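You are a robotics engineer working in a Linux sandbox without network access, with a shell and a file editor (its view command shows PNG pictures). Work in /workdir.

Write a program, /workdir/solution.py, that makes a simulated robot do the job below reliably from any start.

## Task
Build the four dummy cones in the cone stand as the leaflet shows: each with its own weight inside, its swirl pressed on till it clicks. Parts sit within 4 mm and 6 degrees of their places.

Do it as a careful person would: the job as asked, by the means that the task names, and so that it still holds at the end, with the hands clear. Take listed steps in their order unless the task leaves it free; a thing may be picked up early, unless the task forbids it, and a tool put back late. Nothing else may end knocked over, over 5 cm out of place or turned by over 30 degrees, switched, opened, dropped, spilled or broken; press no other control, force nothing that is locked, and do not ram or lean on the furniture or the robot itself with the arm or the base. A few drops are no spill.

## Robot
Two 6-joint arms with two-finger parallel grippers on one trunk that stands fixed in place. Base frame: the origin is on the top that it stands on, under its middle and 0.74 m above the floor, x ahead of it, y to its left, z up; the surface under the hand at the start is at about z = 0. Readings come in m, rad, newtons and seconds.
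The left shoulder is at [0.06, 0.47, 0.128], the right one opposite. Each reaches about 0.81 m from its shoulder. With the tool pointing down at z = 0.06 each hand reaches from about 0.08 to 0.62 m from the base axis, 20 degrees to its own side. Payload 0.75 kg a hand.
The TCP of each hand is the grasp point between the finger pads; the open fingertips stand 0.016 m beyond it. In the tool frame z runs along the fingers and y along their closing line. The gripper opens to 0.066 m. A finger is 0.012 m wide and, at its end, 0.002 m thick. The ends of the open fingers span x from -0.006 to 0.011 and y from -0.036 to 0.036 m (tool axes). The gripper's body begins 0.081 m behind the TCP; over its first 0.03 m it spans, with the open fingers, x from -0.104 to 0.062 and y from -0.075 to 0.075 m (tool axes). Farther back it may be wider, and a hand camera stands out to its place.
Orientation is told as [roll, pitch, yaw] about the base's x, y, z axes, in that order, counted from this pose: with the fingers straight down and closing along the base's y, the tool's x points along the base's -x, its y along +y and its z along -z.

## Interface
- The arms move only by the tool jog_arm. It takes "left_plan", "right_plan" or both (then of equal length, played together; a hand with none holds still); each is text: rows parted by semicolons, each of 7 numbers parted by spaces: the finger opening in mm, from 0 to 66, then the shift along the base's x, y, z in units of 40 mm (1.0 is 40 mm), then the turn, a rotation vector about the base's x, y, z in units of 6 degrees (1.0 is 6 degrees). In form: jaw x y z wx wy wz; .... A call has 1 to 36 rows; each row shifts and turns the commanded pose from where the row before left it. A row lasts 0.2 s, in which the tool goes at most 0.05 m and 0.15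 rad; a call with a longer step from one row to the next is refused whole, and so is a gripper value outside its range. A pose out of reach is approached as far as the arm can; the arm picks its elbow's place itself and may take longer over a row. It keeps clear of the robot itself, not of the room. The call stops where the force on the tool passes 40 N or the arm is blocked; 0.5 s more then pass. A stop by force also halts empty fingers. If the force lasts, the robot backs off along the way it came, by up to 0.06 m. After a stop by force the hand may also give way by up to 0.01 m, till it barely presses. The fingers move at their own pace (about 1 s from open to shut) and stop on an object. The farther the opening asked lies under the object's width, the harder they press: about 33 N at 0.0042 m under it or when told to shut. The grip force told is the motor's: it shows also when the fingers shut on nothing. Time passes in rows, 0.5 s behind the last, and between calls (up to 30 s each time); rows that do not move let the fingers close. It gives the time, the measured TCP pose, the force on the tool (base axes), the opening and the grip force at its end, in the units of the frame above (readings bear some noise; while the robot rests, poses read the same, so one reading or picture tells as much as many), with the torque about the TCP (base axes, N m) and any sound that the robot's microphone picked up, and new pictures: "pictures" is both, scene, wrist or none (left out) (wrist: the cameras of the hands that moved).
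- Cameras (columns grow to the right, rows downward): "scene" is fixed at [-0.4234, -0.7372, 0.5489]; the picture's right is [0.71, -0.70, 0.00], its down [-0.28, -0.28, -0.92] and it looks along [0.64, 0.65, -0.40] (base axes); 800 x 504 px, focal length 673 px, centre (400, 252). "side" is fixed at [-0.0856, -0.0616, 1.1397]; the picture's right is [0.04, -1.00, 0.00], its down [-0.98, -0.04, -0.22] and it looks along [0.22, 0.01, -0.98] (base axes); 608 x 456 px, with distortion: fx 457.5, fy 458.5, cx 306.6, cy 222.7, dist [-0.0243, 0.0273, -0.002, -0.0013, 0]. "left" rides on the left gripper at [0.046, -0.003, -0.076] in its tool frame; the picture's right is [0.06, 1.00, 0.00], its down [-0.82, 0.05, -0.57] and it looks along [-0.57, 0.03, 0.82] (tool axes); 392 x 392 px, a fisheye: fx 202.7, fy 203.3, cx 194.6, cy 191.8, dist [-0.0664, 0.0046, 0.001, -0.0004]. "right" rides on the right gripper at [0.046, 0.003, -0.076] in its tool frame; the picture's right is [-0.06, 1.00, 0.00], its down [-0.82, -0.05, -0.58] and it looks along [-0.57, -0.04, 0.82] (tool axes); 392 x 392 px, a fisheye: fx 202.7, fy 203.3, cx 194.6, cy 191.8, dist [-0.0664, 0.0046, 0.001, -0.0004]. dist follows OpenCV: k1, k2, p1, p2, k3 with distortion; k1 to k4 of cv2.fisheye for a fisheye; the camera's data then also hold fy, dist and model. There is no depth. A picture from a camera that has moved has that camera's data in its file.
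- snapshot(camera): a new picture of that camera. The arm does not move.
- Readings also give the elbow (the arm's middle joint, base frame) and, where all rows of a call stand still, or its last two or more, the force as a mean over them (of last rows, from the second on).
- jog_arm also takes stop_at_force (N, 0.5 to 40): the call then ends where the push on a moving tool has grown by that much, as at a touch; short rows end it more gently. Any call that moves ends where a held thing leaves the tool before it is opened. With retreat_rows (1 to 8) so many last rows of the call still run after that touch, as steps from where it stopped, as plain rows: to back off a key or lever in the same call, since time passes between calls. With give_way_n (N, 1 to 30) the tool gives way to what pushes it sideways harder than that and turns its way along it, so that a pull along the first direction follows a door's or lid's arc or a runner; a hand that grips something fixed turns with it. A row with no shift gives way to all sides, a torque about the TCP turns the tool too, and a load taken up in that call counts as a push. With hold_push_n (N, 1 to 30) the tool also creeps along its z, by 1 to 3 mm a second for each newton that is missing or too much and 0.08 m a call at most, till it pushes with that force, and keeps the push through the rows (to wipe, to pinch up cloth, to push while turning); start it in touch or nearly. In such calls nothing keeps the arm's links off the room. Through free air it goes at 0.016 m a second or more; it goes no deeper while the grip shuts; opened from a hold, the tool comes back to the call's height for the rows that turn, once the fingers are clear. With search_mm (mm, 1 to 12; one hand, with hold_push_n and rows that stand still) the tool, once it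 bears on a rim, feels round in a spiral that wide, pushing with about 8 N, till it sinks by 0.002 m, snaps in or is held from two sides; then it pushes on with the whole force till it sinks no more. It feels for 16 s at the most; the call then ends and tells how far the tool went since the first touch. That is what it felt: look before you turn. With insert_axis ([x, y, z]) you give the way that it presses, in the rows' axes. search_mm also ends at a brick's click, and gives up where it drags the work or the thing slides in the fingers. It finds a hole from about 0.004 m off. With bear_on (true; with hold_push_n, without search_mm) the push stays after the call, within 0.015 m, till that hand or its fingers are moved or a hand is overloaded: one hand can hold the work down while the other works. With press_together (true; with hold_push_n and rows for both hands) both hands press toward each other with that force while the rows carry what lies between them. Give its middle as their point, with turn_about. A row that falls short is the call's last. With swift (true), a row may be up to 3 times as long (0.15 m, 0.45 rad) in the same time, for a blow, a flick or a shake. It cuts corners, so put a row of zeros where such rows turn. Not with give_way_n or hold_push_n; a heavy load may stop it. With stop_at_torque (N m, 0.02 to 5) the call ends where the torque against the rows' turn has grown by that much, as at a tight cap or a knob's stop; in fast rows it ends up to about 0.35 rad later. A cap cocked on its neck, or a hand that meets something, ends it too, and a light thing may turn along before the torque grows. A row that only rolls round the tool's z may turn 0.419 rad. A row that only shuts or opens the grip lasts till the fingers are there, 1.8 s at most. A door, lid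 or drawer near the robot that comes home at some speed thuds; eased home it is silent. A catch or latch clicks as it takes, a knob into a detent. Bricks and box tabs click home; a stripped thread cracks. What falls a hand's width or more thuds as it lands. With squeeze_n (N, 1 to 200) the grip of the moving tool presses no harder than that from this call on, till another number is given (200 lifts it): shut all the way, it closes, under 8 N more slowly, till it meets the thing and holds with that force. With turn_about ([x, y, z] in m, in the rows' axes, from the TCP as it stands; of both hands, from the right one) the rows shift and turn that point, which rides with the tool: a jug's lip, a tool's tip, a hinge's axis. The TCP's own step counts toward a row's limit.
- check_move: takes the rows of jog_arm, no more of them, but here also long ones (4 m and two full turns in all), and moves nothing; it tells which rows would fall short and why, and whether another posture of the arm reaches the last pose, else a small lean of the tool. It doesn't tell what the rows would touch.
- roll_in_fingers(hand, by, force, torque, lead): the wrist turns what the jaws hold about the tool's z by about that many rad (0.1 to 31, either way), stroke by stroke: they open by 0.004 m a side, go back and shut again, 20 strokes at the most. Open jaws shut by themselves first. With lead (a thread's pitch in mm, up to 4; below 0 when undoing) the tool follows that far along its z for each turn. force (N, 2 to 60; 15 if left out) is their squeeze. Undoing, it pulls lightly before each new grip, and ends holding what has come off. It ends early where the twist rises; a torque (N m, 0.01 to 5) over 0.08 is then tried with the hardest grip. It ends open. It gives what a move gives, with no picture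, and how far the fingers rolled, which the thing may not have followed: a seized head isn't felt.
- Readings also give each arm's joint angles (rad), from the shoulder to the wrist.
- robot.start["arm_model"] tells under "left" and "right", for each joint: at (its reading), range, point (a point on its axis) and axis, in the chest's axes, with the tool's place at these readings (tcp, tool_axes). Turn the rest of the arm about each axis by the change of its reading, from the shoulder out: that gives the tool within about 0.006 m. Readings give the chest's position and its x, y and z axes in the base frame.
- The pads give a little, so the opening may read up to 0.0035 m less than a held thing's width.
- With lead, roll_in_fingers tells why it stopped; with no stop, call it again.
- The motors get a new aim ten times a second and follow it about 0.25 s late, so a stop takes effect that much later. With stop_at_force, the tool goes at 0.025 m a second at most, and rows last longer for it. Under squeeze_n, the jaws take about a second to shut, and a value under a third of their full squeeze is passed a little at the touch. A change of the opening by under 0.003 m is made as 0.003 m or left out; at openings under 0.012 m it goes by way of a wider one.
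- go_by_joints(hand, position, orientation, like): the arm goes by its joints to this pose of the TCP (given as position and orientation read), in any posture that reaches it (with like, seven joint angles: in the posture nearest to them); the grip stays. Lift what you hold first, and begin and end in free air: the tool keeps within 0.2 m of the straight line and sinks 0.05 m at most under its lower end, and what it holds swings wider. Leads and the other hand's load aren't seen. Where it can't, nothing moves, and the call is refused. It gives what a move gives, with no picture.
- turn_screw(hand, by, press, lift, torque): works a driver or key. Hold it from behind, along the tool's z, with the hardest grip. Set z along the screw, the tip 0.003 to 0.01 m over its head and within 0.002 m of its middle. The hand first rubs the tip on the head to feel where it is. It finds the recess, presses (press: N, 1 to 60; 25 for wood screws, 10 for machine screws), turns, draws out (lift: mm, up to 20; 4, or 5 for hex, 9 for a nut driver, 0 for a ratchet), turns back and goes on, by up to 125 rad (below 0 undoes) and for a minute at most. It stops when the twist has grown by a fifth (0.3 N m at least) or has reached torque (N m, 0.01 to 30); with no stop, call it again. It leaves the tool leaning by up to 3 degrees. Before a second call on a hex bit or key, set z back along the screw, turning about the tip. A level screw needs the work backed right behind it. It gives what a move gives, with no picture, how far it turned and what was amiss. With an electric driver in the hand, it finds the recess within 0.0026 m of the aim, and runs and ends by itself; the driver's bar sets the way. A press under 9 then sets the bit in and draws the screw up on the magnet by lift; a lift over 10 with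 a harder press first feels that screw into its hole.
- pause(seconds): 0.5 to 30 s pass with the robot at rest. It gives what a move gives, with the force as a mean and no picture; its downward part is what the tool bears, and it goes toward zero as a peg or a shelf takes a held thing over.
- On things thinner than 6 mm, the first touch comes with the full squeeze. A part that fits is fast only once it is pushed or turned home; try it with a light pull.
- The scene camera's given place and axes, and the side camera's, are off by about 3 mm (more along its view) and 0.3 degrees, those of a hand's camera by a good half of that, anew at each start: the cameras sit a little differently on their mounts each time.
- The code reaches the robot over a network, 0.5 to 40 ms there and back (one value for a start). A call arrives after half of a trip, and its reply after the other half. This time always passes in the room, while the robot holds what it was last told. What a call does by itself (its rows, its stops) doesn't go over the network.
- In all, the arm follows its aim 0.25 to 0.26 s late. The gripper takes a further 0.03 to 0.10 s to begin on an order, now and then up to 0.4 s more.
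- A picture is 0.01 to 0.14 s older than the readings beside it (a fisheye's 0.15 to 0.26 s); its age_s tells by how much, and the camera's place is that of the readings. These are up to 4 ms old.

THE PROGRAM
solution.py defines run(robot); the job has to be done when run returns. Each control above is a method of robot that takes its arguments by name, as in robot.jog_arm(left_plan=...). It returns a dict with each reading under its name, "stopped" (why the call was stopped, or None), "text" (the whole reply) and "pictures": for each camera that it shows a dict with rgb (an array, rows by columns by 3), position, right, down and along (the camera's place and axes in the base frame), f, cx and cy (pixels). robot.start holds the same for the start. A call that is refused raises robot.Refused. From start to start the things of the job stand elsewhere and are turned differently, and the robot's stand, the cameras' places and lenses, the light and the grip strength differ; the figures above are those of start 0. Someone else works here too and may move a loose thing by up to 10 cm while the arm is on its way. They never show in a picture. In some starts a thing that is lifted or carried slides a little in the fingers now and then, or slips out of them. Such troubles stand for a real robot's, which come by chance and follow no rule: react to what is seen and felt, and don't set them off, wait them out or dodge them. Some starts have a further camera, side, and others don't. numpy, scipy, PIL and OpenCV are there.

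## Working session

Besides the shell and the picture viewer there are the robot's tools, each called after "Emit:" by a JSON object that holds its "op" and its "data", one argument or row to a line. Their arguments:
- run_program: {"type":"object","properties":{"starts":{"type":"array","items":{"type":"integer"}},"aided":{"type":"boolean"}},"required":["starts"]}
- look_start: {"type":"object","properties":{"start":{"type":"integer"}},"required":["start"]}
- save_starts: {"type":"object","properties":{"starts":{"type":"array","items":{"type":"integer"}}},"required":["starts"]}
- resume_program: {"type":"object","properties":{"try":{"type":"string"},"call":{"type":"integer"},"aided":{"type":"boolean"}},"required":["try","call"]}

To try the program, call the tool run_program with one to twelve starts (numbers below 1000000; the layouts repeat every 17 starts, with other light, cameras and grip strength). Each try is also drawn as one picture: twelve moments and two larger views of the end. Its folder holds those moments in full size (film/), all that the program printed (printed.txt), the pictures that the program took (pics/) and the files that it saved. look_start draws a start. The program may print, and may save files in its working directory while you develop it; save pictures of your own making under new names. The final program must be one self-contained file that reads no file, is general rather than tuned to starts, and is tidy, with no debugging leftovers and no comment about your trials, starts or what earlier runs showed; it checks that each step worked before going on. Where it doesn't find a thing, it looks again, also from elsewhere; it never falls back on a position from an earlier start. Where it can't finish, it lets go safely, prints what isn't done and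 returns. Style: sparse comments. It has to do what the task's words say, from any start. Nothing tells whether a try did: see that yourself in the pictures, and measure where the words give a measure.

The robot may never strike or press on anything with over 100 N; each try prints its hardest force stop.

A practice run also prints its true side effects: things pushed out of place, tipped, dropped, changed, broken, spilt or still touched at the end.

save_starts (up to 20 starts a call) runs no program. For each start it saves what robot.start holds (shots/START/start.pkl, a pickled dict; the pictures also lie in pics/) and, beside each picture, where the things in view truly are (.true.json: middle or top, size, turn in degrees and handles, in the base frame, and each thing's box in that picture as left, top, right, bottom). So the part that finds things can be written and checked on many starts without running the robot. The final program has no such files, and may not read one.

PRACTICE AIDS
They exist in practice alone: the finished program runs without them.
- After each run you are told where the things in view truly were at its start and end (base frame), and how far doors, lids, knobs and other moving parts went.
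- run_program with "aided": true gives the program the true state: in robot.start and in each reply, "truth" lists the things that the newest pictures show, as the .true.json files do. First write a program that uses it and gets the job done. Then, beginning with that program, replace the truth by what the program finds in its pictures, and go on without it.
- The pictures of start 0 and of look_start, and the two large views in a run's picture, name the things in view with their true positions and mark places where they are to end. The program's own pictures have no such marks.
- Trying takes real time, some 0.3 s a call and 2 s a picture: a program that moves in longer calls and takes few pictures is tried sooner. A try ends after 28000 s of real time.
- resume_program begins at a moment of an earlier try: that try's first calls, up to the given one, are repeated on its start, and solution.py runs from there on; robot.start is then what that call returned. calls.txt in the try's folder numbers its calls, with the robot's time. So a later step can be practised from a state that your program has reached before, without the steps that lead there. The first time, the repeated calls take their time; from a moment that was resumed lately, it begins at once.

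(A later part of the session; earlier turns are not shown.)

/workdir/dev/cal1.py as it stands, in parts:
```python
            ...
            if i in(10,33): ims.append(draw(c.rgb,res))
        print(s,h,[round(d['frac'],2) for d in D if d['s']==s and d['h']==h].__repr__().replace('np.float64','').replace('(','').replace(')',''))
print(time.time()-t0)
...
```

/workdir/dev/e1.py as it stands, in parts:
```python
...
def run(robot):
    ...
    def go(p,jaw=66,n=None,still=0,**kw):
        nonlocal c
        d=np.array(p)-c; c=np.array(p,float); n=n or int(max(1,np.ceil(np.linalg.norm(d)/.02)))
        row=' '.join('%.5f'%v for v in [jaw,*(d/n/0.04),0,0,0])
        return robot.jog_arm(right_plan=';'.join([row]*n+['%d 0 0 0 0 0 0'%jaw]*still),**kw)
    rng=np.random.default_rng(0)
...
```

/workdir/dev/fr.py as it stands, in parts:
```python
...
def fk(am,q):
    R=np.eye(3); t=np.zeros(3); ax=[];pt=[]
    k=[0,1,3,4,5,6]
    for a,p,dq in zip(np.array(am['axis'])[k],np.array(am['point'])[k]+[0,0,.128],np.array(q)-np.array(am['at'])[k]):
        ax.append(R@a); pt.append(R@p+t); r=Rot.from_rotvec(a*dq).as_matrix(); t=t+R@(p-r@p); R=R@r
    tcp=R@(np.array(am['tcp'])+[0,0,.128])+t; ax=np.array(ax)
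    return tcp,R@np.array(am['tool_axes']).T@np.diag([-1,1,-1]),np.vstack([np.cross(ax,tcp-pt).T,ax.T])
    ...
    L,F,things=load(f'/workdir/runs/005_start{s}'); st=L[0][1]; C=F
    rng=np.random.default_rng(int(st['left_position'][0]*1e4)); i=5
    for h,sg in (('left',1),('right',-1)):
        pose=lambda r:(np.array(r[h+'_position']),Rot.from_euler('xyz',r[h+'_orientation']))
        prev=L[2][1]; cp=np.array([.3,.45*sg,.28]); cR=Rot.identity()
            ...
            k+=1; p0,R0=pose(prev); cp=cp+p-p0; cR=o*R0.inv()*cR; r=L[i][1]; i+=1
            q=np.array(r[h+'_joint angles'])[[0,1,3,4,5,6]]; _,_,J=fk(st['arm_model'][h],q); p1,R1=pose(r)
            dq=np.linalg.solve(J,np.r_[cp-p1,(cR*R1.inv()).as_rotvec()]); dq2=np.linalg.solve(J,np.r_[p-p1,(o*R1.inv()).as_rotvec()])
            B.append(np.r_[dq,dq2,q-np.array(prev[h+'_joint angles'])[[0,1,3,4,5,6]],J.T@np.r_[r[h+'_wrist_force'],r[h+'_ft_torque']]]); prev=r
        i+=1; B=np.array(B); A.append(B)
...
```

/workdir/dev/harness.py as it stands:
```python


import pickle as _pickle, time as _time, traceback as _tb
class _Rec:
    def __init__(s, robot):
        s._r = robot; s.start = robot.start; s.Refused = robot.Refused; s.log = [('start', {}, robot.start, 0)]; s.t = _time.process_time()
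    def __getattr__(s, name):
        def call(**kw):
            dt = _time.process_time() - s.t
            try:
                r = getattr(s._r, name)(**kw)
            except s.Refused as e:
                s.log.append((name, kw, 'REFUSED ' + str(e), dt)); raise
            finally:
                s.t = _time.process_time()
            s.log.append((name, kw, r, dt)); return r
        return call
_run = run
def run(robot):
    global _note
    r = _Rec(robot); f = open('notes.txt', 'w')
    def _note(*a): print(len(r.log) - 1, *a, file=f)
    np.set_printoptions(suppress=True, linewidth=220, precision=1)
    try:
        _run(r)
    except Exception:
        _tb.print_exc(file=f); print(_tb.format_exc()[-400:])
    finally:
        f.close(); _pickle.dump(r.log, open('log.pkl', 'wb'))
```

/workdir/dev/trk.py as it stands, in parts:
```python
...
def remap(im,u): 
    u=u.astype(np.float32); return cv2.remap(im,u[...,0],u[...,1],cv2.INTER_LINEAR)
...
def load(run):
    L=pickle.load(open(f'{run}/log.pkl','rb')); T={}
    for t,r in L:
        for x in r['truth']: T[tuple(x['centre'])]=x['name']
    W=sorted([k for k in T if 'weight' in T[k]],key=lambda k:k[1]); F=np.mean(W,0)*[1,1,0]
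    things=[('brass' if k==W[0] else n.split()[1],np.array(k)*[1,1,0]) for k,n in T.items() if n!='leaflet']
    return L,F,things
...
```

```bash
cd /workdir; head -c 420 runs/006_start8/printed.txt; echo; python3 - <<'E'
import pickle,numpy as np
from scipy.spatial.transform import Rotation as Rot
np.set_printoptions(suppress=True,linewidth=220,precision=1)
src=open('dev/fr.py').read(); exec(src[src.index('def fk'):src.index('A=[]')])
L=pickle.load(open('runs/006_start8/log.pkl','rb')); st=L[0][2]; h='right'
c=np.array(st[h+'_position']); cR=Rot.from_euler('xyz',st[h+'_orientation']); qp=np.array(st[h+'_joint angles'])[[0,1,3,4,5,6]]
f=lambda a:' '.join('%4.0f'%x for x in a)
for i,(n,kw,r,dt) in enumerate(L):
    if n!='jog_arm': continue
    d=np.array([[float(x) for x in row.split()] for row in kw['right_plan'].split(';')]).sum(0)[1:4]*.04; c=c+d
    q=np.array(r[h+'_joint angles'])[[0,1,3,4,5,6]]; J=fk(st['arm_model'][h],q)[2]
    e=np.r_[c-r[h+'_position'],(cR*Rot.from_euler('xyz',r[h+'_orientation']).inv()).as_rotvec()]
    if 25<=i<=38 or 49<=i<=58 or i>72: print(i,f(d*1e3),'|e',(e[:3]*1e3),'|lag',f(np.linalg.solve(J,e)*1e3),'|dq',f((q-qp)*1e3) if i<73 else (r[h+'_position'],r[h+'_wrist_force'],r[h+'_ft_torque'][1]),r['stopped'] or '')
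    qp=q
E
```

```text
{'stopped': None, 'text': 'right hand would fall short: row 2 (row 2: the arm is stretched; short by 0.297 m and 0.0 rad; no clear posture reaches the last pose from here)', 'right hand would fall short': 'row 2 (row 2: the arm is stretched; short by 0.297 m and 0.0 rad; no clear posture reaches the last pose from here)', 'truth': [{'name': 'dummy cone', 'centre': [0.115, 0.324, 0.038], 'size': [0.055, 0.055, 0.076],
25  205   16    5 |e [4.3 1.8 1.1] |lag    5   17  -26   -1   15    3 |dq   26  684 -653    0  -17   25 
26   -4  -12  -16 |e [-0.  -0.4 -4.1] |lag   -1   11   -0   -1    2   -2 |dq  -24    4   33    1  -44  -25 
27    0    0    0 |e [ 0.1 -0.3 -3.7] |lag    0   10   -1   -2    2   -1 |dq   -2    0    0    0   -2    0 
28    0   -1    1 |e [ 0.5 -0.4 -2.3] |lag   -0   10   -6   -2    6   -2 |dq   -2    1    0    0    0   -3 
29   -9   31   10 |e [-2.4  2.2  8. ] |lag    7  -17   -5   -2   16    5 |dq   76   -3    5    0   16   73 
30    0    0    0 |e [-1.4  1.7  7.7] |lag    5  -17   -5    0   11    3 |dq    0    0    0    0    3    2 
31   -2    1    3 |e [-2.4  2.   9.3] |lag    6  -24   -1   -0    9    4 |dq    1   -4    0    0    7    3 
32   12   -0    3 |e [3.6 0.8 1.7] |lag    1   13  -23   -1   14   -0 |dq    2    0  -36    0   18    0 
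33    0    0    0 |e [3.1 0.8 1.7] |lag    2   12  -21   -1   14   -0 |dq    0    2   -2    0    2    0 
34   -0    1    3 |e [3.1 1.6 2.9] |lag    4   10  -23   -1   15    2 |dq    0    0   -7    0    8    0 
35   21  -21    7 |e [ 3.2 -0.4  1.3] |lag   -1   14  -23   -1   16   -3 |dq  -51   56 -105    0   46  -50 
36   -0    0    2 |e [2.7 0.6 1.5] |lag    1   11  -20    0   13   -1 |dq   -1    2   -5    0    5    0 
37  -21   11   -4 |e [-2.2  1.7  9.5] |lag    5  -26    2   -0    4    3 |dq   26  -30   78    0  -25   24 
38    3   -2    1 |e [ 0.6 -0.3 10.9] |lag   -1  -18  -13   -1   11   -2 |dq    0   -2    2    0    0    0 
49  112   -3  -25 |e [ 3.4 -0.2  3.1] |lag   -0   17  -38   -1   24   -2 |dq  -13  412 -531    0  124  -10 
50   -6   -3   19 |e [ 1.1 -0.6 14.4] |lag   -0  -14  -26   -2   18   -2 |dq   -3    4  -29    0   47   -4 
51    0    0    0 |e [ 1.1 -0.7 13.8] |lag   -1  -13  -24   -2   16   -3 |dq    0    0   -2    0    1   -2 
52    0   -1   -2 |e [ 1.2 -0.4 11.9] |lag   -0  -13  -18   -2   10   -2 |dq   -4    0    0    0    0   -1 
53   21   -7  -32 |e [ 4.5 -0.7  3.1] |lag   -1   14  -34   -1   13   -3 |dq  -14   71  -47    0  -36  -14 
54    0    0    0 |e [ 3.9 -0.8  3.1] |lag   -1   12  -31   -1   12   -3 |dq    0    2   -4    0    0    0 
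55   -1    1    0 |e [ 2.4 -0.1  3.4] |lag    0    7  -24   -1   13   -4 |dq    0    2    0    0   -2    0 
56   -2   13    6 |e [1.6 2.4 8.6] |lag    5    0  -29   -1   21    3 |dq   20   -2   -3    0    7   17 
57    0    0    0 |e [1.5 2.2 8.5] |lag    5   -0  -28   -1   20    3 |dq    1    0    0    0    0    2 
58   -1    2    1 |e [1.2 2.4 9.3] |lag    5   -4  -24   -1   18    3 |dq    2    0    0    0    2    3 
73 -168  -85   -8 |e [-1.4 -0.8  8. ] |lag    0  -24    3   -5    0    2 |dq ([0.4214, -0.5192, 0.142], [7.1, -1.2, 0.7], 0.13) 
74    0    0 -120 |e [-1.  -0.2 -6. ] |lag    2   16    1   -6   -4    6 |dq ([0.421, -0.5198, 0.036], [1.9, -0.6, 3.5], 0.14) 
75    0    0   -4 |e [-0.4 -0.2 -5.3] |lag    2   16   -3   -6   -1    6 |dq ([0.4204, -0.5198, 0.0313], [1.0, 1.0, 3.0], 0.17) 
76    0    0   -4 |e [-0.1  0.1 -4.7] |lag    3   15   -3   -7   -2    8 |dq ([0.4201, -0.5201, 0.0267], [1.6, 0.8, 3.8], 0.2) 
77    0    0   -4 |e [ 0.1 -0.2 -4.5] |lag    3   16   -6   -7    2    8 |dq ([0.4199, -0.5198, 0.0225], [0.7, -0.7, 2.6], 0.17) 
78    0    0   -4 |e [-0.1  0.  -4.5] |lag    3   16   -5   -7    2    9 |dq ([0.4201, -0.52, 0.0185], [1.8, -0.6, 2.0], 0.17) 
79    0    0   -4 |e [ 0.1 -0.1 -5.3] |lag    3   18   -5   -7   -0    9 |dq ([0.4199, -0.5199, 0.0153], [1.4, 0.9, 8.2], 0.19) 
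80    0    0   -4 |e [ 0.1 -0.2 -9.2] |lag    3   26   -2   -7  -12    8 |dq ([0.4199, -0.5198, 0.0152], [-5.2, 1.2, 17.7], 0.24) 
81    0    0   -4 |e [  0.2  -0.2 -12.9] |lag    3   35    1   -8  -22    8 |dq ([0.4198, -0.5198, 0.0149], [-10.0, 1.4, 30.6], 0.38) 
82    0    0   -4 |e [ -0.3   0.7 -17.6] |lag    4   46    4   -4  -32    8 |dq ([0.4203, -0.5207, 0.0156], [1.0, -1.2, 0.4], 0.05) stopped in row 1 (right hand): the force on the tool passed its limit at 44 N (the readings are from after the stop); the commanded pose is now the measured one
83    0    0   -4 |e [ -0.9   0.7 -21.4] |lag    3   54    8   -2  -41    5 |dq ([0.4209, -0.5207, 0.0154], [-2.3, -1.2, 7.2], 0.18) 
84    0    0   36 |e [ 4.5  0.  -5.9] |lag    3   19   -4   -3  -23    6 |dq ([0.4155, -0.52, 0.0359], [-0.7, 0.9, -3.2], -0.16) 
85    0    0  -40 |e [ -2.    0.6 -25.3] |lag    3   66    5   -5  -38    7 |dq ([0.422, -0.5206, 0.0153], [-0.2, 0.3, 9.5], 0.31) 
86    0    0    0 |e [ -2.    0.6 -25.2] |lag    3   66    5   -5  -37    7 |dq ([0.422, -0.5206, 0.0152], [0.1, 0.3, 12.3], 0.26) 
87    0    0   20 |e [ 5.6 -0.5 -6.4] |lag    2   24  -10   -3  -23    5 |dq ([0.4144, -0.5195, 0.0164], [-0.2, -0.3, -4.3], -0.13) 
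88    0    0   -5 |e [  3.9  -0.1 -12. ] |lag    3   35   -3   -5  -34    7 |dq ([0.4161, -0.5199, 0.017], [0.7, -0.2, -0.7], 0.15) 
89    0    0   50 |e [ 4.   0.1 -6.3] |lag    3   17    0   -3  -26    6 |dq ([0.416, -0.5201, 0.0613], [-0.8, -0.4, -4.0], -0.16) 
90  164   50   89 |e [ -0.7   1.4 -15.6] |lag    3    9   37   -0  -27    4 |dq ([0.5847, -0.4713, 0.1593], [-10.6, -0.8, -3.7], -0.13) 
91    0    0 -120 |e [ -2.5   0.1 -21.6] |lag    1   34   13   -1  -20    4 |dq ([0.5865, -0.47, 0.0453], [1.9, -0.1, 2.0], 0.14) 
92    0    0   -4 |e [ -2.2   0.3 -20.9] |lag    1   35    9   -1  -17    4 |dq ([0.5862, -0.4702, 0.0406], [1.5, -0.9, 1.9], 0.22) 
93    0    0   -4 |e [ -1.7   0.  -21.4] |lag    0   38    5   -1  -16    2 |dq ([0.5857, -0.4699, 0.0371], [2.2, 0.3, 3.1], 0.15) 
94    0    0   -4 |e [ -2.    0.2 -21. ] |lag    1   35    8   -1  -19    2 |dq ([0.586, -0.4701, 0.0327], [1.3, -0.4, 2.5], 0.15) 
95    0    0   -4 |e [ -2.5   0.  -21.1] |lag    0   36    8   -1  -17    2 |dq ([0.5865, -0.4699, 0.0288], [2.0, 0.3, 2.4], 0.13) 
96    0    0   -4 |e [ -2.3  -0.1 -20.8] |lag    0   37    5   -1  -15    1 |dq ([0.5863, -0.4698, 0.0245], [3.2, -0.1, 1.6], 0.18) 
97    0    0   -4 |e [ -2.2   0.1 -21.2] |lag    1   38    4   -1  -15    2 |dq ([0.5862, -0.47, 0.0209], [2.4, -0.3, 2.6], 0.17) 
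98    0    0   -4 |e [ -2.1   0.2 -21.3] |lag    1   40    1   -1  -13    2 |dq ([0.5861, -0.4701, 0.017], [2.0, 0.1, 2.7], 0.13) 
99    0    0   -4 |e [ -2.3   0.1 -23.5] |lag    1   42    4   -1  -19    4 |dq ([0.5863, -0.47, 0.0152], [0.6, -0.3, 10.6], 0.29) 
100    0    0   -4 |e [ -2.2   0.  -27.3] |lag    0   48    8   -1  -28    4 |dq ([0.5862, -0.4699, 0.015], [0.0, 0.6, 17.0], 0.46) 
101    0    0   36 |e [3.6 0.2 1.7] |lag    1    2   -9   -1   -5    2 |dq ([0.5804, -0.4701, 0.022], [-2.7, 0.6, -1.9], -0.16) 
102    0    0  -40 |e [  0.3  -0.2 -32. ] |lag   -0   54   14   -1  -52    3 |dq ([0.5837, -0.4697, 0.0157], [-7.8, 0.7, -1.8], -0.2) stopped in row 2 (right hand): the force on the tool changed by as much as was asked; the commanded pose now lies on the row's line, as far along as the tool got
103    0    0    0 |e [  1.8  -0.1 -32.4] |lag    0   54   14   -1  -60    1 |dq ([0.5822, -0.4698, 0.0161], [-7.9, 0.0, 0.6], -0.15) 
104    0    0   20 |e [  4.    0.2 -18.9] |lag    0   27   16    1  -58    1 |dq ([0.58, -0.4701, 0.0226], [-2.8, -0.3, -2.3], -0.17) 
105    0    0   -5 |e [  3.3   0.2 -24.2] |lag    0   33   24    1  -69    1 |dq ([0.5807, -0.4701, 0.0229], [1.6, 0.0, 0.2], 0.18) 
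106    0    0   50 |e [  2.1   0.4 -13. ] |lag    0   -2   47    1  -71    1 |dq ([0.5819, -0.4703, 0.0617], [-0.5, 0.4, -3.2], -0.14) 
```

```bash
cd /workdir; mkdir -p src; cat > src/a_geometry.py <<'E'
"""Builds the four dummy cones in their stand: cones, then weights, then swirls."""
import cv2
import numpy as np
from scipy.optimize import linear_sum_assignment

# The leaflet's build, from the stand's 30 g end to its 160 g end.
WEIGHTS = ("black", "blue", "brass", "steel")
SWIRLS = ("cream", "pink", "green", "brown")

# Parts are bodies of revolution: rows of (radius, height) in metres.
PROFILES = {
    "cone": np.array([[.0161, .001], [.0198, .046], [.0268, .0538], [.0273, .075]]),
    "weight": np.array([[.0088, .0005], [.0088, .0792]]),
    "brass": np.array([[.0088, .0005], [.0088, .02], [.0055, .0205], [.0055, .0595],
                       [.0088, .06], [.0088, .0792]]),
    "swirl": np.array([[.0215, 0], [.0225, .0076], [.0266, .0077], [.027, .022],
                       [.0243, .034], [.0174, .047], [.001, .07]]),
}
CONE_HEIGHT, MOUTH_RADIUS = .076, .0233
STAND_TOP, HOLE_RADIUS = .0405, .0194
HOLES = (.12, .04, -.04, -.12)
RACK_TOP, RACK_FLOOR = .0187, .004
POCKETS = (.09, .03, -.03, -.09)
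LEAFLET_HALF, LEAFLET_SLOPE = .21, np.array([.15, 0, .263])
BENCH = np.array([[-.14, -.66], [.72, .66]])

# Hue range in degrees and strength range of the log chroma, with the bench as grey.
COLOURS = {
    "cone": (45, 67, .27, 9), "brass": (67, 88, .40, 9), "blue": (-155, -105, .25, 9),
    "cream": (56, 88, .125, .30), "pink": (-40, 6, .20, 9), "green": (95, 135, .20, 9),
    "brown": (12, 45, .16, 9),
}
UP = np.array([0., 0., 1.])


class Setback(Exception):
    """A step did not work out and may be tried again."""


def unit(v):
    return v / (np.linalg.norm(v, axis=-1, keepdims=True) + 1e-12)


def wrapped(angle):
    return (angle + np.pi) % (2 * np.pi) - np.pi


def rotation(vector):
    return cv2.Rodrigues(np.array(vector, float))[0]


def pose(position=(0, 0, 0), turn=(0, 0, 0)):
    T = np.eye(4)
    T[:3, :3], T[:3, 3] = rotation(turn), position
    return T


def flat_pose(x, y, yaw):
    return pose((x, y, 0), UP * yaw)


def inverse(T):
    return np.linalg.inv(T)


def carried(T, points):
    return np.asarray(points) @ T[:3, :3].T + T[:3, 3]


def nudged(T, twist, pivot=None):
    """T shifted by twist[:3] and turned by twist[3:] about the pivot, in base axes."""
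    pivot = T[:3, 3] if pivot is None else pivot
    move = pose(turn=twist[3:])
    move[:3, 3] = pivot + twist[:3] - move[:3, :3] @ pivot
    return move @ T


def twist_between(A, B):
    return np.r_[B[:3, 3] - A[:3, 3], cv2.Rodrigues(B[:3, :3] @ A[:3, :3].T)[0].ravel()]


def raised(T, height):
    return pose(UP * height) @ T


def lean(T):
    return np.arccos(np.clip(T[2, 2], -1, 1))


def apart(A, B):
    return np.linalg.norm(A[:2, 3] - B[:2, 3])


# Edge models are arrays of rows (point, tangent) that run anticlockwise seen from above.
def circle(centre, radius, count):
    angle = (np.arange(count) + .5) * 2 * np.pi / count
    out = np.stack([np.cos(angle), np.sin(angle), 0 * angle], 1)
    return np.hstack([np.array(centre) + radius * out, out[:, [1, 0, 2]] * (-1, 1, 1)])


def line(a, b, count, margin=0.):
    a, b = np.array(a, float), np.array(b, float)
    share = margin + (1 - 2 * margin) * (np.arange(count) + .5) / count
    return np.hstack([a + share[:, None] * (b - a), np.tile(unit(b - a), (count, 1))])


def rectangle(x0, x1, y0, y1, z, counts, margin=0.):
    corners = [(x0, y0, z), (x1, y0, z), (x1, y1, z), (x0, y1, z)]
    return np.vstack([line(corners[i], corners[(i + 1) % 4], counts[i % 2], margin)
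                      for i in range(4)])


def carried_edges(T, edges):
    return np.hstack([carried(T, edges[:, :3]), edges[:, 3:] @ T[:3, :3].T])


def box_distance(points, low, high):
    beyond = np.maximum(np.array(low) - points, points - np.array(high))
    return np.linalg.norm(np.maximum(beyond, 0), axis=-1) + np.minimum(beyond.max(-1), 0)


def rays_hit(profile, eye, rays, limit=99., grow=0.):
    """Which rays, given in the body's frame, meet it within limit times their length."""
    r0, r1 = profile[:-1, :1] + grow, profile[1:, :1] + grow
    z0, z1 = profile[:-1, 1:], profile[1:, 1:]
    dz = np.where(abs(rays[:, 2]) < 1e-9, 1e-9, rays[:, 2])
    ta, tb = (z0 - eye[2]) / dz, (z1 - eye[2]) / dz
    near, far = np.maximum(np.minimum(ta, tb), 0), np.minimum(np.maximum(ta, tb), limit)
    slope = (r1 - r0) / (z1 - z0)
    radius, spread = r0 + slope * (eye[2] - z0), slope * dz
    a = rays[:, 0] ** 2 + rays[:, 1] ** 2 - spread ** 2
    b = rays[:, :2] @ eye[:2] - radius * spread
    c = eye[:2] @ eye[:2] - radius ** 2
    inside = False
    for t in near, far, np.clip(-b / np.maximum(a, 1e-12), near, far):
        inside = inside | ((a * t + 2 * b) * t + c < 0)
    return (inside & (near < far)).any(0)


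SWATCHES = [np.array([-.0423, y + .0229, STAND_TOP]) for y in HOLES]
STAND_EDGES = np.vstack(
    [rectangle(-.0554, .0346, -.166, .166, STAND_TOP, (8, 30)),
     line((-.0311, -.155, STAND_TOP), (-.0311, .155, STAND_TOP), 20)]
    + [circle((0, y, STAND_TOP), HOLE_RADIUS, 20) for y in HOLES]
    + [rectangle(x - .0067, x + .0067, y - .0067, y + .0067, z, (3, 3), .15)
       for x, y, z in SWATCHES])
RACK_EDGES = rectangle(-.0182, .0182, -.1079, .1079, RACK_TOP, (5, 20), .05)


def finger_section(opening, z):
    """Corners of both fingers' cross-sections at a height of the tool frame."""
    back = min(.0174 - z, .06)
    xs = (-.0012 - .171 * back, .009 + .2 * back)
    ys = (opening / 2, opening / 2 + .0025 + .48 * back)
    return np.array([[(x, side * y, z) for x in xs for y in ys] for side in (1, -1)])


def finger_edges(opening):
    y = opening / 2
    edges = np.vstack([line((-.0124, y, -.048), (-.0012, y, .0174), 16, .04),
                       line((-.0012, y, .0174), (.0085, y, .0174), 8, .15),
                       line((.0095, y, .016), (.022, y, -.024), 14, .08)])
    return np.vstack([edges, edges * (1, -1, 1, -1, 1, -1)])


class Part:
    """A cone, weight or swirl; its pose has the origin at its foot and z along its axis."""

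    def __init__(self, name, T, place="bench"):
        self.name, self.pose, self.place = name, T, place
        self.kind = "weight" if name in WEIGHTS else "swirl" if name in SWIRLS else "cone"
        self.profile = PROFILES.get(name, PROFILES[self.kind])
        self.radius, self.height = self.profile.max(0)
        self.slot = None
        self.doubt = 1.
        self.seen_in = None

    @property
    def middle(self):
        return carried(self.pose, UP * self.height / 2)

    @property
    def upright(self):
        return lean(self.pose) < .3

    def covers(self, eye, rays, limit=99., grow=0.):
        R = self.pose[:3, :3]
        return rays_hit(self.profile, (eye - self.pose[:3, 3]) @ R, rays @ R, limit, grow)

    def distance(self, points):
        local = (points - self.pose[:3, 3]) @ self.pose[:3, :3]
        z = local[..., 2]
        radial = np.hypot(local[..., 0], local[..., 1]) - np.interp(z, *self.profile.T[::-1])
        axial = np.maximum(-z, z - self.height)
        return (np.hypot(np.maximum(radial, 0), np.maximum(axial, 0))
                + np.minimum(np.maximum(radial, axial), 0))

    def edges(self, eye):
        """The edges seen from the eye, and which of them belong to the outline."""
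        eye = carried(inverse(self.pose), eye)
        count = 20 if self.kind == "weight" else 40
        pieces = [circle(UP * z, r, count) for r, z in self.profile if r > .003]
        bearing, distance = np.arctan2(eye[1], eye[0]), np.hypot(*eye[:2]) + 1e-9
        for (r0, z0), (r1, z1) in zip(self.profile[:-1], self.profile[1:]):
            cosine = (r0 + (r1 - r0) / (z1 - z0) * (eye[2] - z0)) / distance
            if abs(cosine) < .98 and z1 - z0 > .005:
                for angle in bearing + np.arccos(cosine) * np.array([1, -1]):
                    out = np.array([np.cos(angle), np.sin(angle), 0])
                    pieces.append(line(out * r0 + UP * z0, out * r1 + UP * z1,
                                       int(3 + (z1 - z0) / .008)))
        edges = np.vstack(pieces)
        edges = edges[~rays_hit(self.profile, eye, edges[:, :3] - eye, grow=-1e-4)]
        outline = len(edges)
        if eye[2] > self.height + .01 and self.kind == "cone":
            edges = np.vstack([edges, circle(UP * .0753, MOUTH_RADIUS, count)])
        if eye[2] > self.height + .01 and self.kind == "weight":
            top = circle(UP * self.height, self.radius - .0004, count)
            edges = np.vstack([edges, top[top[:, :2] @ eye[:2] > 0]])
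        return carried_edges(self.pose, edges), np.arange(len(edges)) < outline
E
cat > src/b_picture.py <<'E'


class Picture:
    """A camera picture with its pose, its colour classes and an edge finder."""

    lens_rays = {}

    def __init__(self, data):
        self.rgb = np.asarray(data["rgb"], np.float32)
        self.size = self.rgb.shape[:2]
        self.focal = np.array([data["f"], data.get("fy", data["f"])])
        self.fisheye = data.get("model") == "fisheye"
        self.centre = np.array([data["cx"], data["cy"]]) + .3
        self.dist = np.r_[data.get("dist", ()), np.zeros(5)][:5]
        u, _, v = np.linalg.svd(np.array([data["right"], data["down"], data["along"]]).T)
        self.pose = pose(data["position"])
        self.pose[:3, :3] = u @ v
        lens = (self.size, *self.focal, *self.centre, *self.dist)
        if lens not in self.lens_rays:
            self.lens_rays[lens] = self.unproject()
        self.rays = self.lens_rays[lens]
        self.clear = np.zeros(self.size, np.uint8)
        if self.fisheye:
            cv2.circle(self.clear, tuple(map(int, self.centre)), int(.98 * self.focal[0]), 1, -1)
        else:
            self.clear[:] = 1

    @property
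    def eye(self):
        return self.pose[:3, 3]

    def unproject(self):
        rows, columns = np.indices(self.size)
        pixels = np.stack([columns, rows], -1)
        guess = (pixels - self.centre) / self.focal
        for _ in range(6):
            if self.fisheye:
                angle = np.linalg.norm(guess, axis=-1, keepdims=True)
                rays = np.concatenate([unit(guess) * np.sin(angle), np.cos(angle)], -1)
            else:
                rays = unit(np.concatenate([guess, np.ones((*self.size, 1))], -1))
            guess = guess + (pixels - self.through_lens(rays)) / self.focal
        return rays

    def through_lens(self, local):
        k = self.dist
        if self.fisheye:
            angle = np.arctan2(np.hypot(local[..., :1], local[..., 1:2]), local[..., 2:])
            bent = angle * np.polyval([k[3], k[2], k[1], k[0], 1], np.minimum(angle, 1.6) ** 2)
            return unit(local[..., :2]) * bent * self.focal + self.centre
        flat = np.clip(local[..., :2] / np.maximum(local[..., 2:], 1e-6), -2, 2)
        r2 = (flat ** 2).sum(-1, keepdims=True)
        skew = k[[3, 2]]
        gain = np.polyval([k[4], k[1], k[0], 1], r2) + 2 * (flat * skew).sum(-1, keepdims=True)
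        return (flat * gain + r2 * skew) * self.focal + self.centre

    def project(self, points):
        return self.through_lens((points - self.eye) @ self.pose[:3, :3])

    def rays_at(self, rows, columns):
        return self.rays[rows, columns] @ self.pose[:3, :3].T

    def at_height(self, rays, z):
        return self.eye + rays * (z - self.eye[2]) / np.minimum(rays[..., 2:], -1e-3)

    @staticmethod
    def sample(image, pixels):
        pixels = np.atleast_2d(pixels).astype(np.float32)
        grid = pixels if pixels.ndim == 3 else pixels[None]
        values = cv2.remap(image, grid, None, cv2.INTER_LINEAR)
        return values if pixels.ndim == 3 else values[0]

    def hide_gripper(self, tool, opening):
        sections = np.array([self.project(carried(tool, finger_section(opening, z)))
                             for z in np.linspace(.0174, -.07, 9)])
        covered = np.zeros(self.size, np.uint8)
        for lower, upper in zip(sections[:-1], sections[1:]):
            for corners in np.concatenate([lower, upper], 1):
                cv2.fillConvexPoly(covered, cv2.convexHull(corners.round().astype(np.int32)), 1)
        covered[self.rays @ (self.pose[:3, :3].T @ tool[:3, :3] @ (.26, 0, 1)) < 0] = 1
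        self.clear[cv2.dilate(covered, np.ones((3, 3))) > 0] = 0

    def balance(self):
        """Takes the bench for grey and works out tones and hues from that."""
        soft = cv2.GaussianBlur(self.rgb, (0, 0), .8) + 8
        ground = self.at_height(self.rays[::4, ::4] @ self.pose[:3, :3].T, 0)[..., :2]
        bench = ((ground > BENCH[0] + .1) & (ground < BENCH[1] - .2)).all(-1)
        samples = soft[::4, ::4]
        plain = ((self.clear[::4, ::4] > 0) & (samples.max(-1) < 1.3 * samples.min(-1))
                 & (samples.mean(-1) > 70))
        pool = next(samples[m] for m in (bench & plain, plain, plain | True) if m.sum() > 100)
        grey = np.median(pool / pool.mean(1, keepdims=True), 0) * np.median(pool.mean(1))
        r, g, b = np.moveaxis(self.rgb * (140 / grey), -1, 0)
        self.tone = np.stack([(r + g + b) / 3, 1.5 * (r - g), 1.5 * ((r + g) / 2 - b)], -1)
        r, g, b = np.moveaxis(np.log(soft / grey), -1, 0)
        self.light = (r + g + b) / 3
        self.hue, self.chroma = np.degrees(np.arctan2(g - b, r - g)), np.hypot(g - b, r - g)

    def coloured(self, name):
        if name == "black":
            return (self.chroma < .16) & (self.light < -.6)
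        if name == "steel":
            return (self.chroma < .125) & (self.light >= -.6)
        hue0, hue1, low, high = COLOURS[name]
        return (self.hue > hue0) & (self.hue <= hue1) & (self.chroma > low) & (self.chroma < high)

    def trace(self, edges):
        """Pixels and unit normals of model edges."""
        pixels = self.project(edges[:, :3])
        along = unit(self.project(edges[:, :3] + 1e-4 * edges[:, 3:]) - pixels)
        return pixels, along[:, ::-1] * (-1, 1)

    def slopes(self, points, normals):
        """How many pixels a metre along each base axis moves the points along their normals."""
        shifted = self.project(points[:, None] + 1e-5 * np.eye(3))
        return ((shifted - self.project(points)[:, None]) * normals[:, None]).sum(-1) / 1e-5

    def find_edges(self, pixels, normals, reach, change=None):
        """The best edge within reach along each normal and its weight.

        Where change is not zero, the tone has to change that way along the normal.
        """
        steps = np.arange(-np.ceil(reach) - 1, np.ceil(reach) + 1.1, .5)
        track = pixels[:, None] + steps[:, None] * normals[:, None]
        aside = .7 * normals[:, None, ::-1] * (1, -1)
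        tones = sum(self.sample(self.tone, track + k * aside) for k in (-1, 0, 1)) / 3
        gradient = tones[:, 2:] - tones[:, :-2]
        strength = np.linalg.norm(gradient, axis=2)
        before, here, after = strength[:, :-2], strength[:, 1:-1], strength[:, 2:]
        clear = self.sample(self.clear, track) > 0
        peak = (here >= before) & (here > after) & (here > 4) & clear[:, :-4] & clear[:, 4:]
        if change is not None:
            peak &= (gradient[:, 1:-1] * change[:, None]).sum(-1) >= change.any(1)[:, None]
        steps = steps[2:-2]
        score = peak * np.sqrt(here) * np.exp(-.5 * (steps / reach) ** 2)
        best = np.arange(len(pixels)), score.argmax(1)
        a, b, c = before[best], here[best], after[best]
        offset = steps[best[1]] + .25 * (a - c) / np.minimum(a - 2 * b + c, -1e-6)
        weight = peak[best] * np.minimum(b / 20, 1)
        return pixels + np.where(peak[best], offset, 0)[:, None] * normals, weight

    def sweep(self, contrasts, count=3, cell=.004):
        """The best flat poses for a pattern of (image, point, fainter point, weight)."""
        xs, ys = (np.arange(low, high, cell) for low, high in zip(BENCH[0], BENCH[1] + (.2, 0)))
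        grid = np.stack(np.meshgrid(xs, ys, [0.], indexing="ij"), -1)[:, :, 0]
        pad, maps = int(.3 / cell), {}

        def shifted(image, point):
            key = id(image), round(point[2], 4)
            if key not in maps:
                pixels = self.project(grid + UP * point[2])
                view = np.where(self.sample(self.clear, pixels), self.sample(image, pixels), np.nan)
                maps[key] = np.pad(view, pad, constant_values=np.nan)
            i, j = np.round(point[:2] / cell).astype(int) + pad
            return maps[key][i:i + len(xs), j:j + len(ys)]

        yaws = np.radians(np.arange(-30, 31, 2))
        scores = np.zeros((len(yaws), len(xs), len(ys)), np.float32)
        for score, yaw in zip(scores, yaws):
            R = rotation(UP * yaw)
            for image, strong, faint, weight in contrasts:
                step = np.clip(shifted(image, R @ strong) - shifted(image, R @ faint), -1, 1)
                score += weight * np.where(np.isnan(step), 0, step)
        best = []
        for _ in range(count):
            k, i, j = np.unravel_index(scores.argmax(), scores.shape)
            best.append((np.array([xs[i], ys[j], yaws[k]]),
                         scores[k, i, j] / sum(c[3] for c in contrasts)))
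            scores[:, max(i - 3, 0):i + 4, max(j - 3, 0):j + 4] = 0
        return best

    def stand_guesses(self):
        blue, gold = (cv2.blur(self.coloured(name).astype(np.float32), (5, 5))
                      for name in ("blue", "brass"))
        light = cv2.blur(self.light, (3, 3)) / .3
        contrasts = []
        for aside in np.array([(.017, 0, 0), (-.017, 0, 0), (0, .017, 0), (0, -.017, 0)]):
            contrasts += [(blue, SWATCHES[1], SWATCHES[1] + aside, 2),
                          (gold, SWATCHES[2], SWATCHES[2] + aside, 2),
                          (light, SWATCHES[0] + .7 * aside, SWATCHES[0], 1)]
            contrasts += [(light, 1.6 * aside + (0, y, STAND_TOP),
                           .6 * aside + (0, y, STAND_TOP), .5) for y in HOLES]
        return self.sweep(contrasts)

    def rack_guesses(self):
        marked = np.clip(np.maximum(self.chroma / .4, -self.light / .8), 0, 1)
        light = self.light / .15
        contrasts = []
        for side in 1, -1:
            contrasts += [(marked, (0, y, z), (side * .03, y, z), 1)
                          for y in POCKETS for z in (.03, .08)]
            contrasts += [(light, (side * .013, y, RACK_TOP), (side * .025, y, RACK_TOP), 1)
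                          for y in np.linspace(-.1, .1, 9)]
            contrasts += [(light, (side * .014, y, RACK_TOP), (side * .016, y * 1.12, RACK_TOP), 1)
                          for y in (.103, -.103)]
        return self.sweep(contrasts)

    def leaflet_guess(self):
        paper = np.minimum(self.light, .3) / .2 + np.clip(self.tone[..., 2], -15, 15) / 15
        contrasts = [(paper, (.006, y, 0), (-.008, y, 0), 1) for y in np.linspace(-.2, .2, 15)]
        for side in 1, -1:
            for share in .05, .15, .3, .45, .6:
                rim = share * LEAFLET_SLOPE + (0, side * LEAFLET_HALF, 0)
                contrasts.append((paper, rim - (0, side * .004, 0), rim + (0, side * .01, 0), 1))
        for y in .135, 0, -.135:
            drawing = .22 * LEAFLET_SLOPE + (0, y, 0)
            contrasts.append((paper, drawing - .17 * LEAFLET_SLOPE, drawing, 1))
        return self.sweep(contrasts, 1)[0]

    def around(self, point, radius, count=1500):
        """Rows, columns and rays of about count pixels that look near a point."""
        towards = (point - self.eye) @ self.pose[:3, :3]
        angle = np.arctan(radius / np.linalg.norm(towards))
        step = max(1, int(angle * self.focal[0] * np.sqrt(np.pi / count) + .5))
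        rows, columns = np.nonzero(self.rays[::step, ::step] @ unit(towards) > np.cos(angle))
        rows, columns = rows * step, columns * step
        return rows, columns, self.rays_at(rows, columns)

    def climb(self, part, rays, votes, moves, pivot=None, scales=(4, 2, 1)):
        """Moves the part by the given twists till its silhouette gathers the most votes."""
        pivot = UP * part.height / 2 if pivot is None else pivot
        best = votes[part.covers(self.eye, rays)].sum()
        for scale in scales:
            for move in [*moves, *-moves] * 2:
                for _ in range(8):
                    before = part.pose
                    part.pose = nudged(before, scale * move, carried(before, pivot))
                    score = votes[part.covers(self.eye, rays)].sum()
                    if score <= best:
                        part.pose = before
                        break
                    best = score
        return best

    def fit(self, part, spread, hidden, pivot=None, prior=None, reaches=(5, 3, 2, 2)):
        """Fits the part to its edges; the columns of spread are the prior's one-sigma twists.

        Gives the share of the visible edges that were found, and how many those are.
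        """
        pivot = pose(UP * part.height / 2 if pivot is None else pivot)
        prior = (part.pose if prior is None else prior) @ pivot
        stiffness = np.linalg.inv(spread @ spread.T)
        tint = np.zeros(3)
        if part.name in COLOURS and part.kind != "weight":
            hue = np.radians(np.mean(COLOURS[part.name][:2]))
            tint = unit(np.array([0, np.cos(hue), np.cos(hue) / 2 + np.sin(hue)]))
        for reach in reaches:
            edges, outline = part.edges(self.eye)
            pixels, normals = self.trace(edges)
            keep = (self.sample(self.clear, pixels) > 0) & ~hidden(edges[:, :3])
            if keep.sum() < 8:
                return 0., 0
            points, pixels, normals = edges[keep, :3], pixels[keep], normals[keep]
            outward = np.sign(((pixels - self.project(part.middle)) * normals).sum(1))
            change = -(outward * outline[keep])[:, None] * tint
            found, strength = self.find_edges(pixels, normals, reach, change)
            error = ((found - pixels) * normals).sum(1)
            slopes, centre = self.slopes(points, normals), (part.pose @ pivot)[:3, 3]
            J = np.hstack([slopes, np.cross(points - centre, slopes)])
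            drift, step = twist_between(prior, part.pose @ pivot), np.zeros(6)
            for _ in range(4):
                weight = strength / (1 + ((error - J @ step) * 3 / reach) ** 2) * (2 / reach) ** 2
                step = np.linalg.solve(J.T @ (J * weight[:, None]) + stiffness,
                                       J.T @ (weight * error) - stiffness @ drift)
            part.pose = nudged(part.pose, step, centre)
        good = (strength > 0) & (abs(error - J @ step) < (1.6 if part.kind == "swirl" else 1))
        return good.mean(), good.sum()

    def fit_fingers(self, opening):
        """Shifts the camera, posed in the tool frame, till the fingers match."""
        edges = finger_edges(opening)
        points, start = edges[:, :3], self.eye.copy()
        for reach in 14, 8, 4, 2, 2:
            pixels, normals = self.trace(edges)
            inside = self.project(points * (0, 1, 0) + (.004, 0, -.01))
            outward = np.sign(((pixels - inside) * normals).sum(1))
            found, strength = self.find_edges(pixels, normals, reach, np.outer(outward, (.1, 0, 0)))
            error, J = ((found - pixels) * normals).sum(1), -self.slopes(points, normals)
            step = np.zeros(3)
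            for _ in range(5):
                weight = strength / (1 + ((error - J @ step) * 3 / reach) ** 2)
                step = np.linalg.solve(J.T @ (J * weight[:, None]) + np.eye(3) / .003 ** 2,
                                       J.T @ (weight * error) - (self.eye - start) / .003 ** 2)
            self.pose = pose(step) @ self.pose
        return np.mean((strength > 0) & (abs(error - J @ step) < 1))
E
cat > src/c_arm.py <<'E'


FINGERS_DOWN = np.diag([-1., 1., -1., 1.])
WIDE_OPEN = .066
# Per joint: how far it trails its aim when it moves (rad), and how stiff it is (N m / rad).
SLACK = np.array([.0025, .012, .009, .001, .005, .002])
STIFFNESS = np.array([150., 450., 450., 40., 100., 40.])
# Prior spread of an arm's errors: joint zeros, sag, base, flange, and the rest at one posture.
ARM_SPREAD = np.r_[.015, .02, .02, .035, .035, .035, .02, .02,
                   [.002] * 3, [.003] * 3, [.001] * 3, [.004] * 3, [.0005] * 3, [.002] * 3]


class Arm:
    """One arm: its readings, its calibration and its moves, which are given as true poses."""

    def __init__(self, robot, side):
        self.robot, self.side = robot, side
        model = robot.start["arm_model"][side]
        points = np.array(model["point"] + [model["tcp"]]) + robot.start["chest position"]
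        self.shoulder = points[1]
        self.upper, self.fore, self.hand = np.linalg.norm(np.diff(points[[1, 3, 5, 7]], axis=0),
                                                          axis=1)
        self.errors = np.zeros(len(ARM_SPREAD))
        self.calibrated = False
        self.mount, self.mount_match = None, -1.
        self.drag = np.zeros(6)
        self.load = np.zeros(6)
        self.jaw = WIDE_OPEN
        self.held, self.hold = None, None
        self.parked = False
        self.read(robot.start)
        self.aim = self.reading

    def read(self, reply):
        self.reply = reply
        roll, pitch, yaw = reply[self.side + "_orientation"]
        self.reading = (pose(reply[self.side + "_position"], UP * yaw) @ pose(turn=(0, pitch, 0))
                        @ pose(turn=(roll, 0, 0)) @ FINGERS_DOWN)
        self.opening = reply[self.side + "_grip_width"]
        self.force = np.array(reply[self.side + "_wrist_force"])
        if self.held:
            self.held.pose = self.tool @ self.hold

    @property
    def tool(self):
        return self.true_pose(self.reading)

    def wrist(self, T):
        return T[..., :3, 3] - self.hand * T[..., :3, 2]

    def stretch(self, T):
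        return np.linalg.norm(self.wrist(T) - self.shoulder, axis=-1)

    def bearing(self, point):
        return np.arctan2(point[..., 1] - self.shoulder[1], point[..., 0] - self.shoulder[0])

    def roll(self, T):
        """How far the closing line is turned from its place across the arm."""
        return wrapped(np.arctan2(-T[..., 0, 1], T[..., 1, 1]) - self.bearing(T[..., :3, 3]))

    def joints(self, T):
        """The six joints' axes and a point on each, for a tool pose."""
        wrist = self.wrist(T)
        out = unit(wrist - self.shoulder)
        across = unit(np.array([-out[1], out[0], 0]))
        length = min(self.stretch(T), self.upper + self.fore - .002)
        along = (self.upper ** 2 - self.fore ** 2 + length ** 2) / (2 * length)
        elbow = (self.shoulder + out * along
                 + np.cross(out, across) * np.sqrt(self.upper ** 2 - along ** 2))
        forearm = unit(wrist - elbow)
        return (np.array([UP, across, across, forearm, unit(np.cross(forearm, T[:3, 2])), T[:3, 2]]),
                np.array([self.shoulder, self.shoulder, elbow, wrist, wrist, wrist]))

    def jacobian(self, T):
        axes, points = self.joints(T)
        return np.hstack([np.cross(axes, T[:3, 3] - points), axes]).T

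    def true_pose(self, reading, errors=None, joints=None):
        errors = self.errors if errors is None else errors
        axes, points = joints or self.joints(reading)
        offsets = errors[:6].copy()
        offsets[1:3] += errors[6:8] * np.linalg.norm((points[3] - points[1:3])[:, :2], axis=1)
        T = reading @ pose(errors[14:17], errors[17:20])
        for axis, point, offset in zip(axes[::-1], points[::-1], offsets[::-1]):
            T = nudged(T, np.concatenate([(0, 0, 0), axis * offset]), point)
        return nudged(nudged(T, errors[8:14], self.shoulder), errors[20:26])

    def reading_for(self, T):
        reading = T
        for _ in range(3):
            reading = nudged(reading, twist_between(self.true_pose(reading), T))
        return reading

    def plan_text(self, twists):
        rows = [np.r_[self.jaw * 1000, t[:3] / .04, np.degrees(t[3:]) / 6] for t in twists]
        return {self.side + "_plan": ";".join(" ".join("%.5f" % v for v in row) for row in rows)}

    def can_follow(self, path):
        poses = [self.aim] + [self.reading_for(T) for T in path]
        twists = [twist_between(A, B) for A, B in zip(poses[:-1], poses[1:])]
        try:
            return "fall short" not in self.robot.check_move(**self.plan_text(twists))["text"]
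        except self.robot.Refused:
            return False

    def jog(self, twists, picture=False, **options):
        rows = []
        for twist in twists:
            count = int(max(np.linalg.norm(twist[:3]) / .049, np.linalg.norm(twist[3:]) / .147)) + 1
            rows += [twist / count] * count
        while rows:
            batch, rows = rows[:36], rows[36:]
            if picture and not rows:
                options["pictures"] = "wrist"
            self.read(self.robot.jog_arm(**self.plan_text(batch), **options))
            if self.reply["stopped"] or "out of reach" in self.reply["text"]:
                self.aim, self.drag, self.load = self.reading, np.zeros(6), np.zeros(6)
                return False
        return True

    def move(self, path, touching=False, push=0., **options):
        """Follows true poses, leading each joint by its slack and by the give under a push.

        In free air the move also makes up for the error at its start; in touch it does not.
        """
        last = self.aim if touching else self.reading
        twists = []
        for T in path:
            aim = self.reading_for(T)
            twist, J = twist_between(last, aim), self.jacobian(aim)
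            load = J[2] * -push / STIFFNESS
            turns = np.linalg.solve(J, twist) + load - self.load
            drag = np.clip(self.drag + turns / np.maximum(SLACK / 12, .0008), -1, 1)
            twists.append(twist + J @ (SLACK * (drag - self.drag) + load - self.load))
            last, self.drag, self.load = aim, drag, load
        self.aim = last
        return self.jog(twists, **options)

    def straight(self, target, step=.02, touching=False):
        start = self.true_pose(self.aim if touching else self.reading)
        twist = twist_between(start, target)
        count = int(max(np.linalg.norm(twist[:3]) / step, np.linalg.norm(twist[3:]) / .08)) + 1
        return [nudged(start, twist * (i + 1) / count) for i in range(count)]

    def go(self, target, step=.02, touching=False, **options):
        return self.move(self.straight(target, step, touching), touching, **options)

    def settle(self, target, tolerance=.001, tip=0., tries=5):
        """Corrects the pose till the point tip metres below the tool is within tolerance."""
        for attempt in range(tries + 1):
            error = twist_between(self.tool, target)
            off = error[:3] + np.cross(error[3:], -UP * tip)
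            _note('settle', attempt, off * 1e3, np.degrees(error[3:]))  # DEV
            if (np.linalg.norm(off * (1, 1, .6)) < tolerance
                    and np.linalg.norm(error[3:5]) < .015):
                return
            if attempt < tries and not self.go(target):
                raise Setback("the %s arm was stopped" % self.side)
        if np.linalg.norm(off) > .004:
            raise Setback("the %s arm does not get to its place" % self.side)

    def set_jaw(self, opening, **options):
        self.jaw = min(opening, WIDE_OPEN)
        return self.jog([np.zeros(6)] * 2, **options)

    def picture(self):
        """The hand camera's picture for the latest readings, posed as calibrated so far."""
        pictures = self.reply.get("pictures") or {}
        if self.side not in pictures:
            pictures = self.robot.snapshot(camera=self.side)["pictures"]
        self.reply = {**self.reply, "pictures": None}
        picture = Picture(pictures[self.side])
        picture.balance()
        if not self.calibrated and self.opening > .06:
            picture.pose = inverse(self.reading) @ picture.pose
            match = picture.fit_fingers(self.opening)
            if match > self.mount_match:
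                self.mount, self.mount_match = picture.pose, match
        picture.pose = self.tool @ self.mount
        picture.hide_gripper(self.tool, self.opening)
        return picture
E
cat > src/d_world.py <<'E'


class World:
    """What is known of the bench: the fixtures, the parts and both arms' errors."""

    def __init__(self, arms):
        size = len(ARM_SPREAD)
        self.arms = arms
        self.blocks = {arms[0]: slice(0, size), arms[1]: slice(size, 2 * size),
                       "stand": slice(2 * size, 2 * size + 3), "rack": slice(2 * size + 3, None)}
        self.state = np.zeros(2 * size + 6)
        self.covariance = np.diag(np.r_[ARM_SPREAD, ARM_SPREAD, [.1] * 6] ** 2)
        self.fixtures = {}
        self.leaflet, self.leaflet_match = None, .4
        self.parts = []
        self.pocket_votes = np.zeros((4, 4))

    def fixture(self, name, state=None):
        return flat_pose(*(self.state if state is None else state)[self.blocks[name]])

    def hole(self, slot):
        return self.fixture("stand") @ pose((0, HOLES[slot], 0))

    def seated(self, kind, slot):
        return next((p for p in self.parts if (p.place, p.kind, p.slot) == ("stand", kind, slot)),
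                    None)

    def hidden(self, eye, points, but=None):
        """Which points lie behind the stand's top or behind a part."""
        hidden = np.zeros(len(points), bool)
        for part in self.parts:
            if part is not but:
                hidden |= part.covers(eye, points - eye, .98, .0015)
        if "stand" in self.fixtures:
            share = (STAND_TOP - eye[2]) / np.minimum(points[:, 2] - eye[2], -1e-6)
            x, y, _ = carried(inverse(self.fixture("stand")), eye + share[:, None] * (points - eye)).T
            hidden |= (share < .98) & (x > -.058) & (x < .037) & (abs(y) < .168)
        return hidden

    def adjust(self, arm, picture, start, fixtures, reaches, anchors=None):
        """One iterated Kalman update from the fixtures' edges.

        Anchors are rough pixels of the stand's edges to begin from. Gives the new state, its
        covariance, and for each fixture the share and number of edges that were found.
        """
        own, joints = self.blocks[arm], arm.joints(arm.reading)
        state, information = start.copy(), np.linalg.inv(self.covariance)
        owner = np.concatenate([[name] * len(edges) for name, edges in fixtures.items()])

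        def camera(errors):
            return arm.true_pose(arm.reading, errors, joints) @ arm.mount

        picture.pose = camera(state[own])
        by_errors = np.array([twist_between(picture.pose, camera(state[own] + 1e-4 * e)) / 1e-4
                              for e in np.eye(len(ARM_SPREAD))]).T
        for reach in ([] if anchors is None else [None] * 3) + list(reaches):
            edges = np.vstack([carried_edges(self.fixture(name, state), model)
                               for name, model in fixtures.items()])
            points, (pixels, normals) = edges[:, :3], picture.trace(edges)
            visible = (picture.sample(picture.clear, pixels) > 0) & ~self.hidden(picture.eye, points)
            if reach is None:
                found, strength = pixels.copy(), .01 * (owner == "stand")
                found[owner == "stand"] = anchors
            else:
                found, strength = picture.find_edges(pixels, normals, reach)
                strength = strength * visible * min(1, (2 / reach) ** 2)
            error, slopes = ((found - pixels) * normals).sum(1), picture.slopes(points, normals)
            J = np.zeros((len(points), len(state)))
            J[:, own] = -np.hstack([slopes, np.cross(points - picture.eye, slopes)]) @ by_errors
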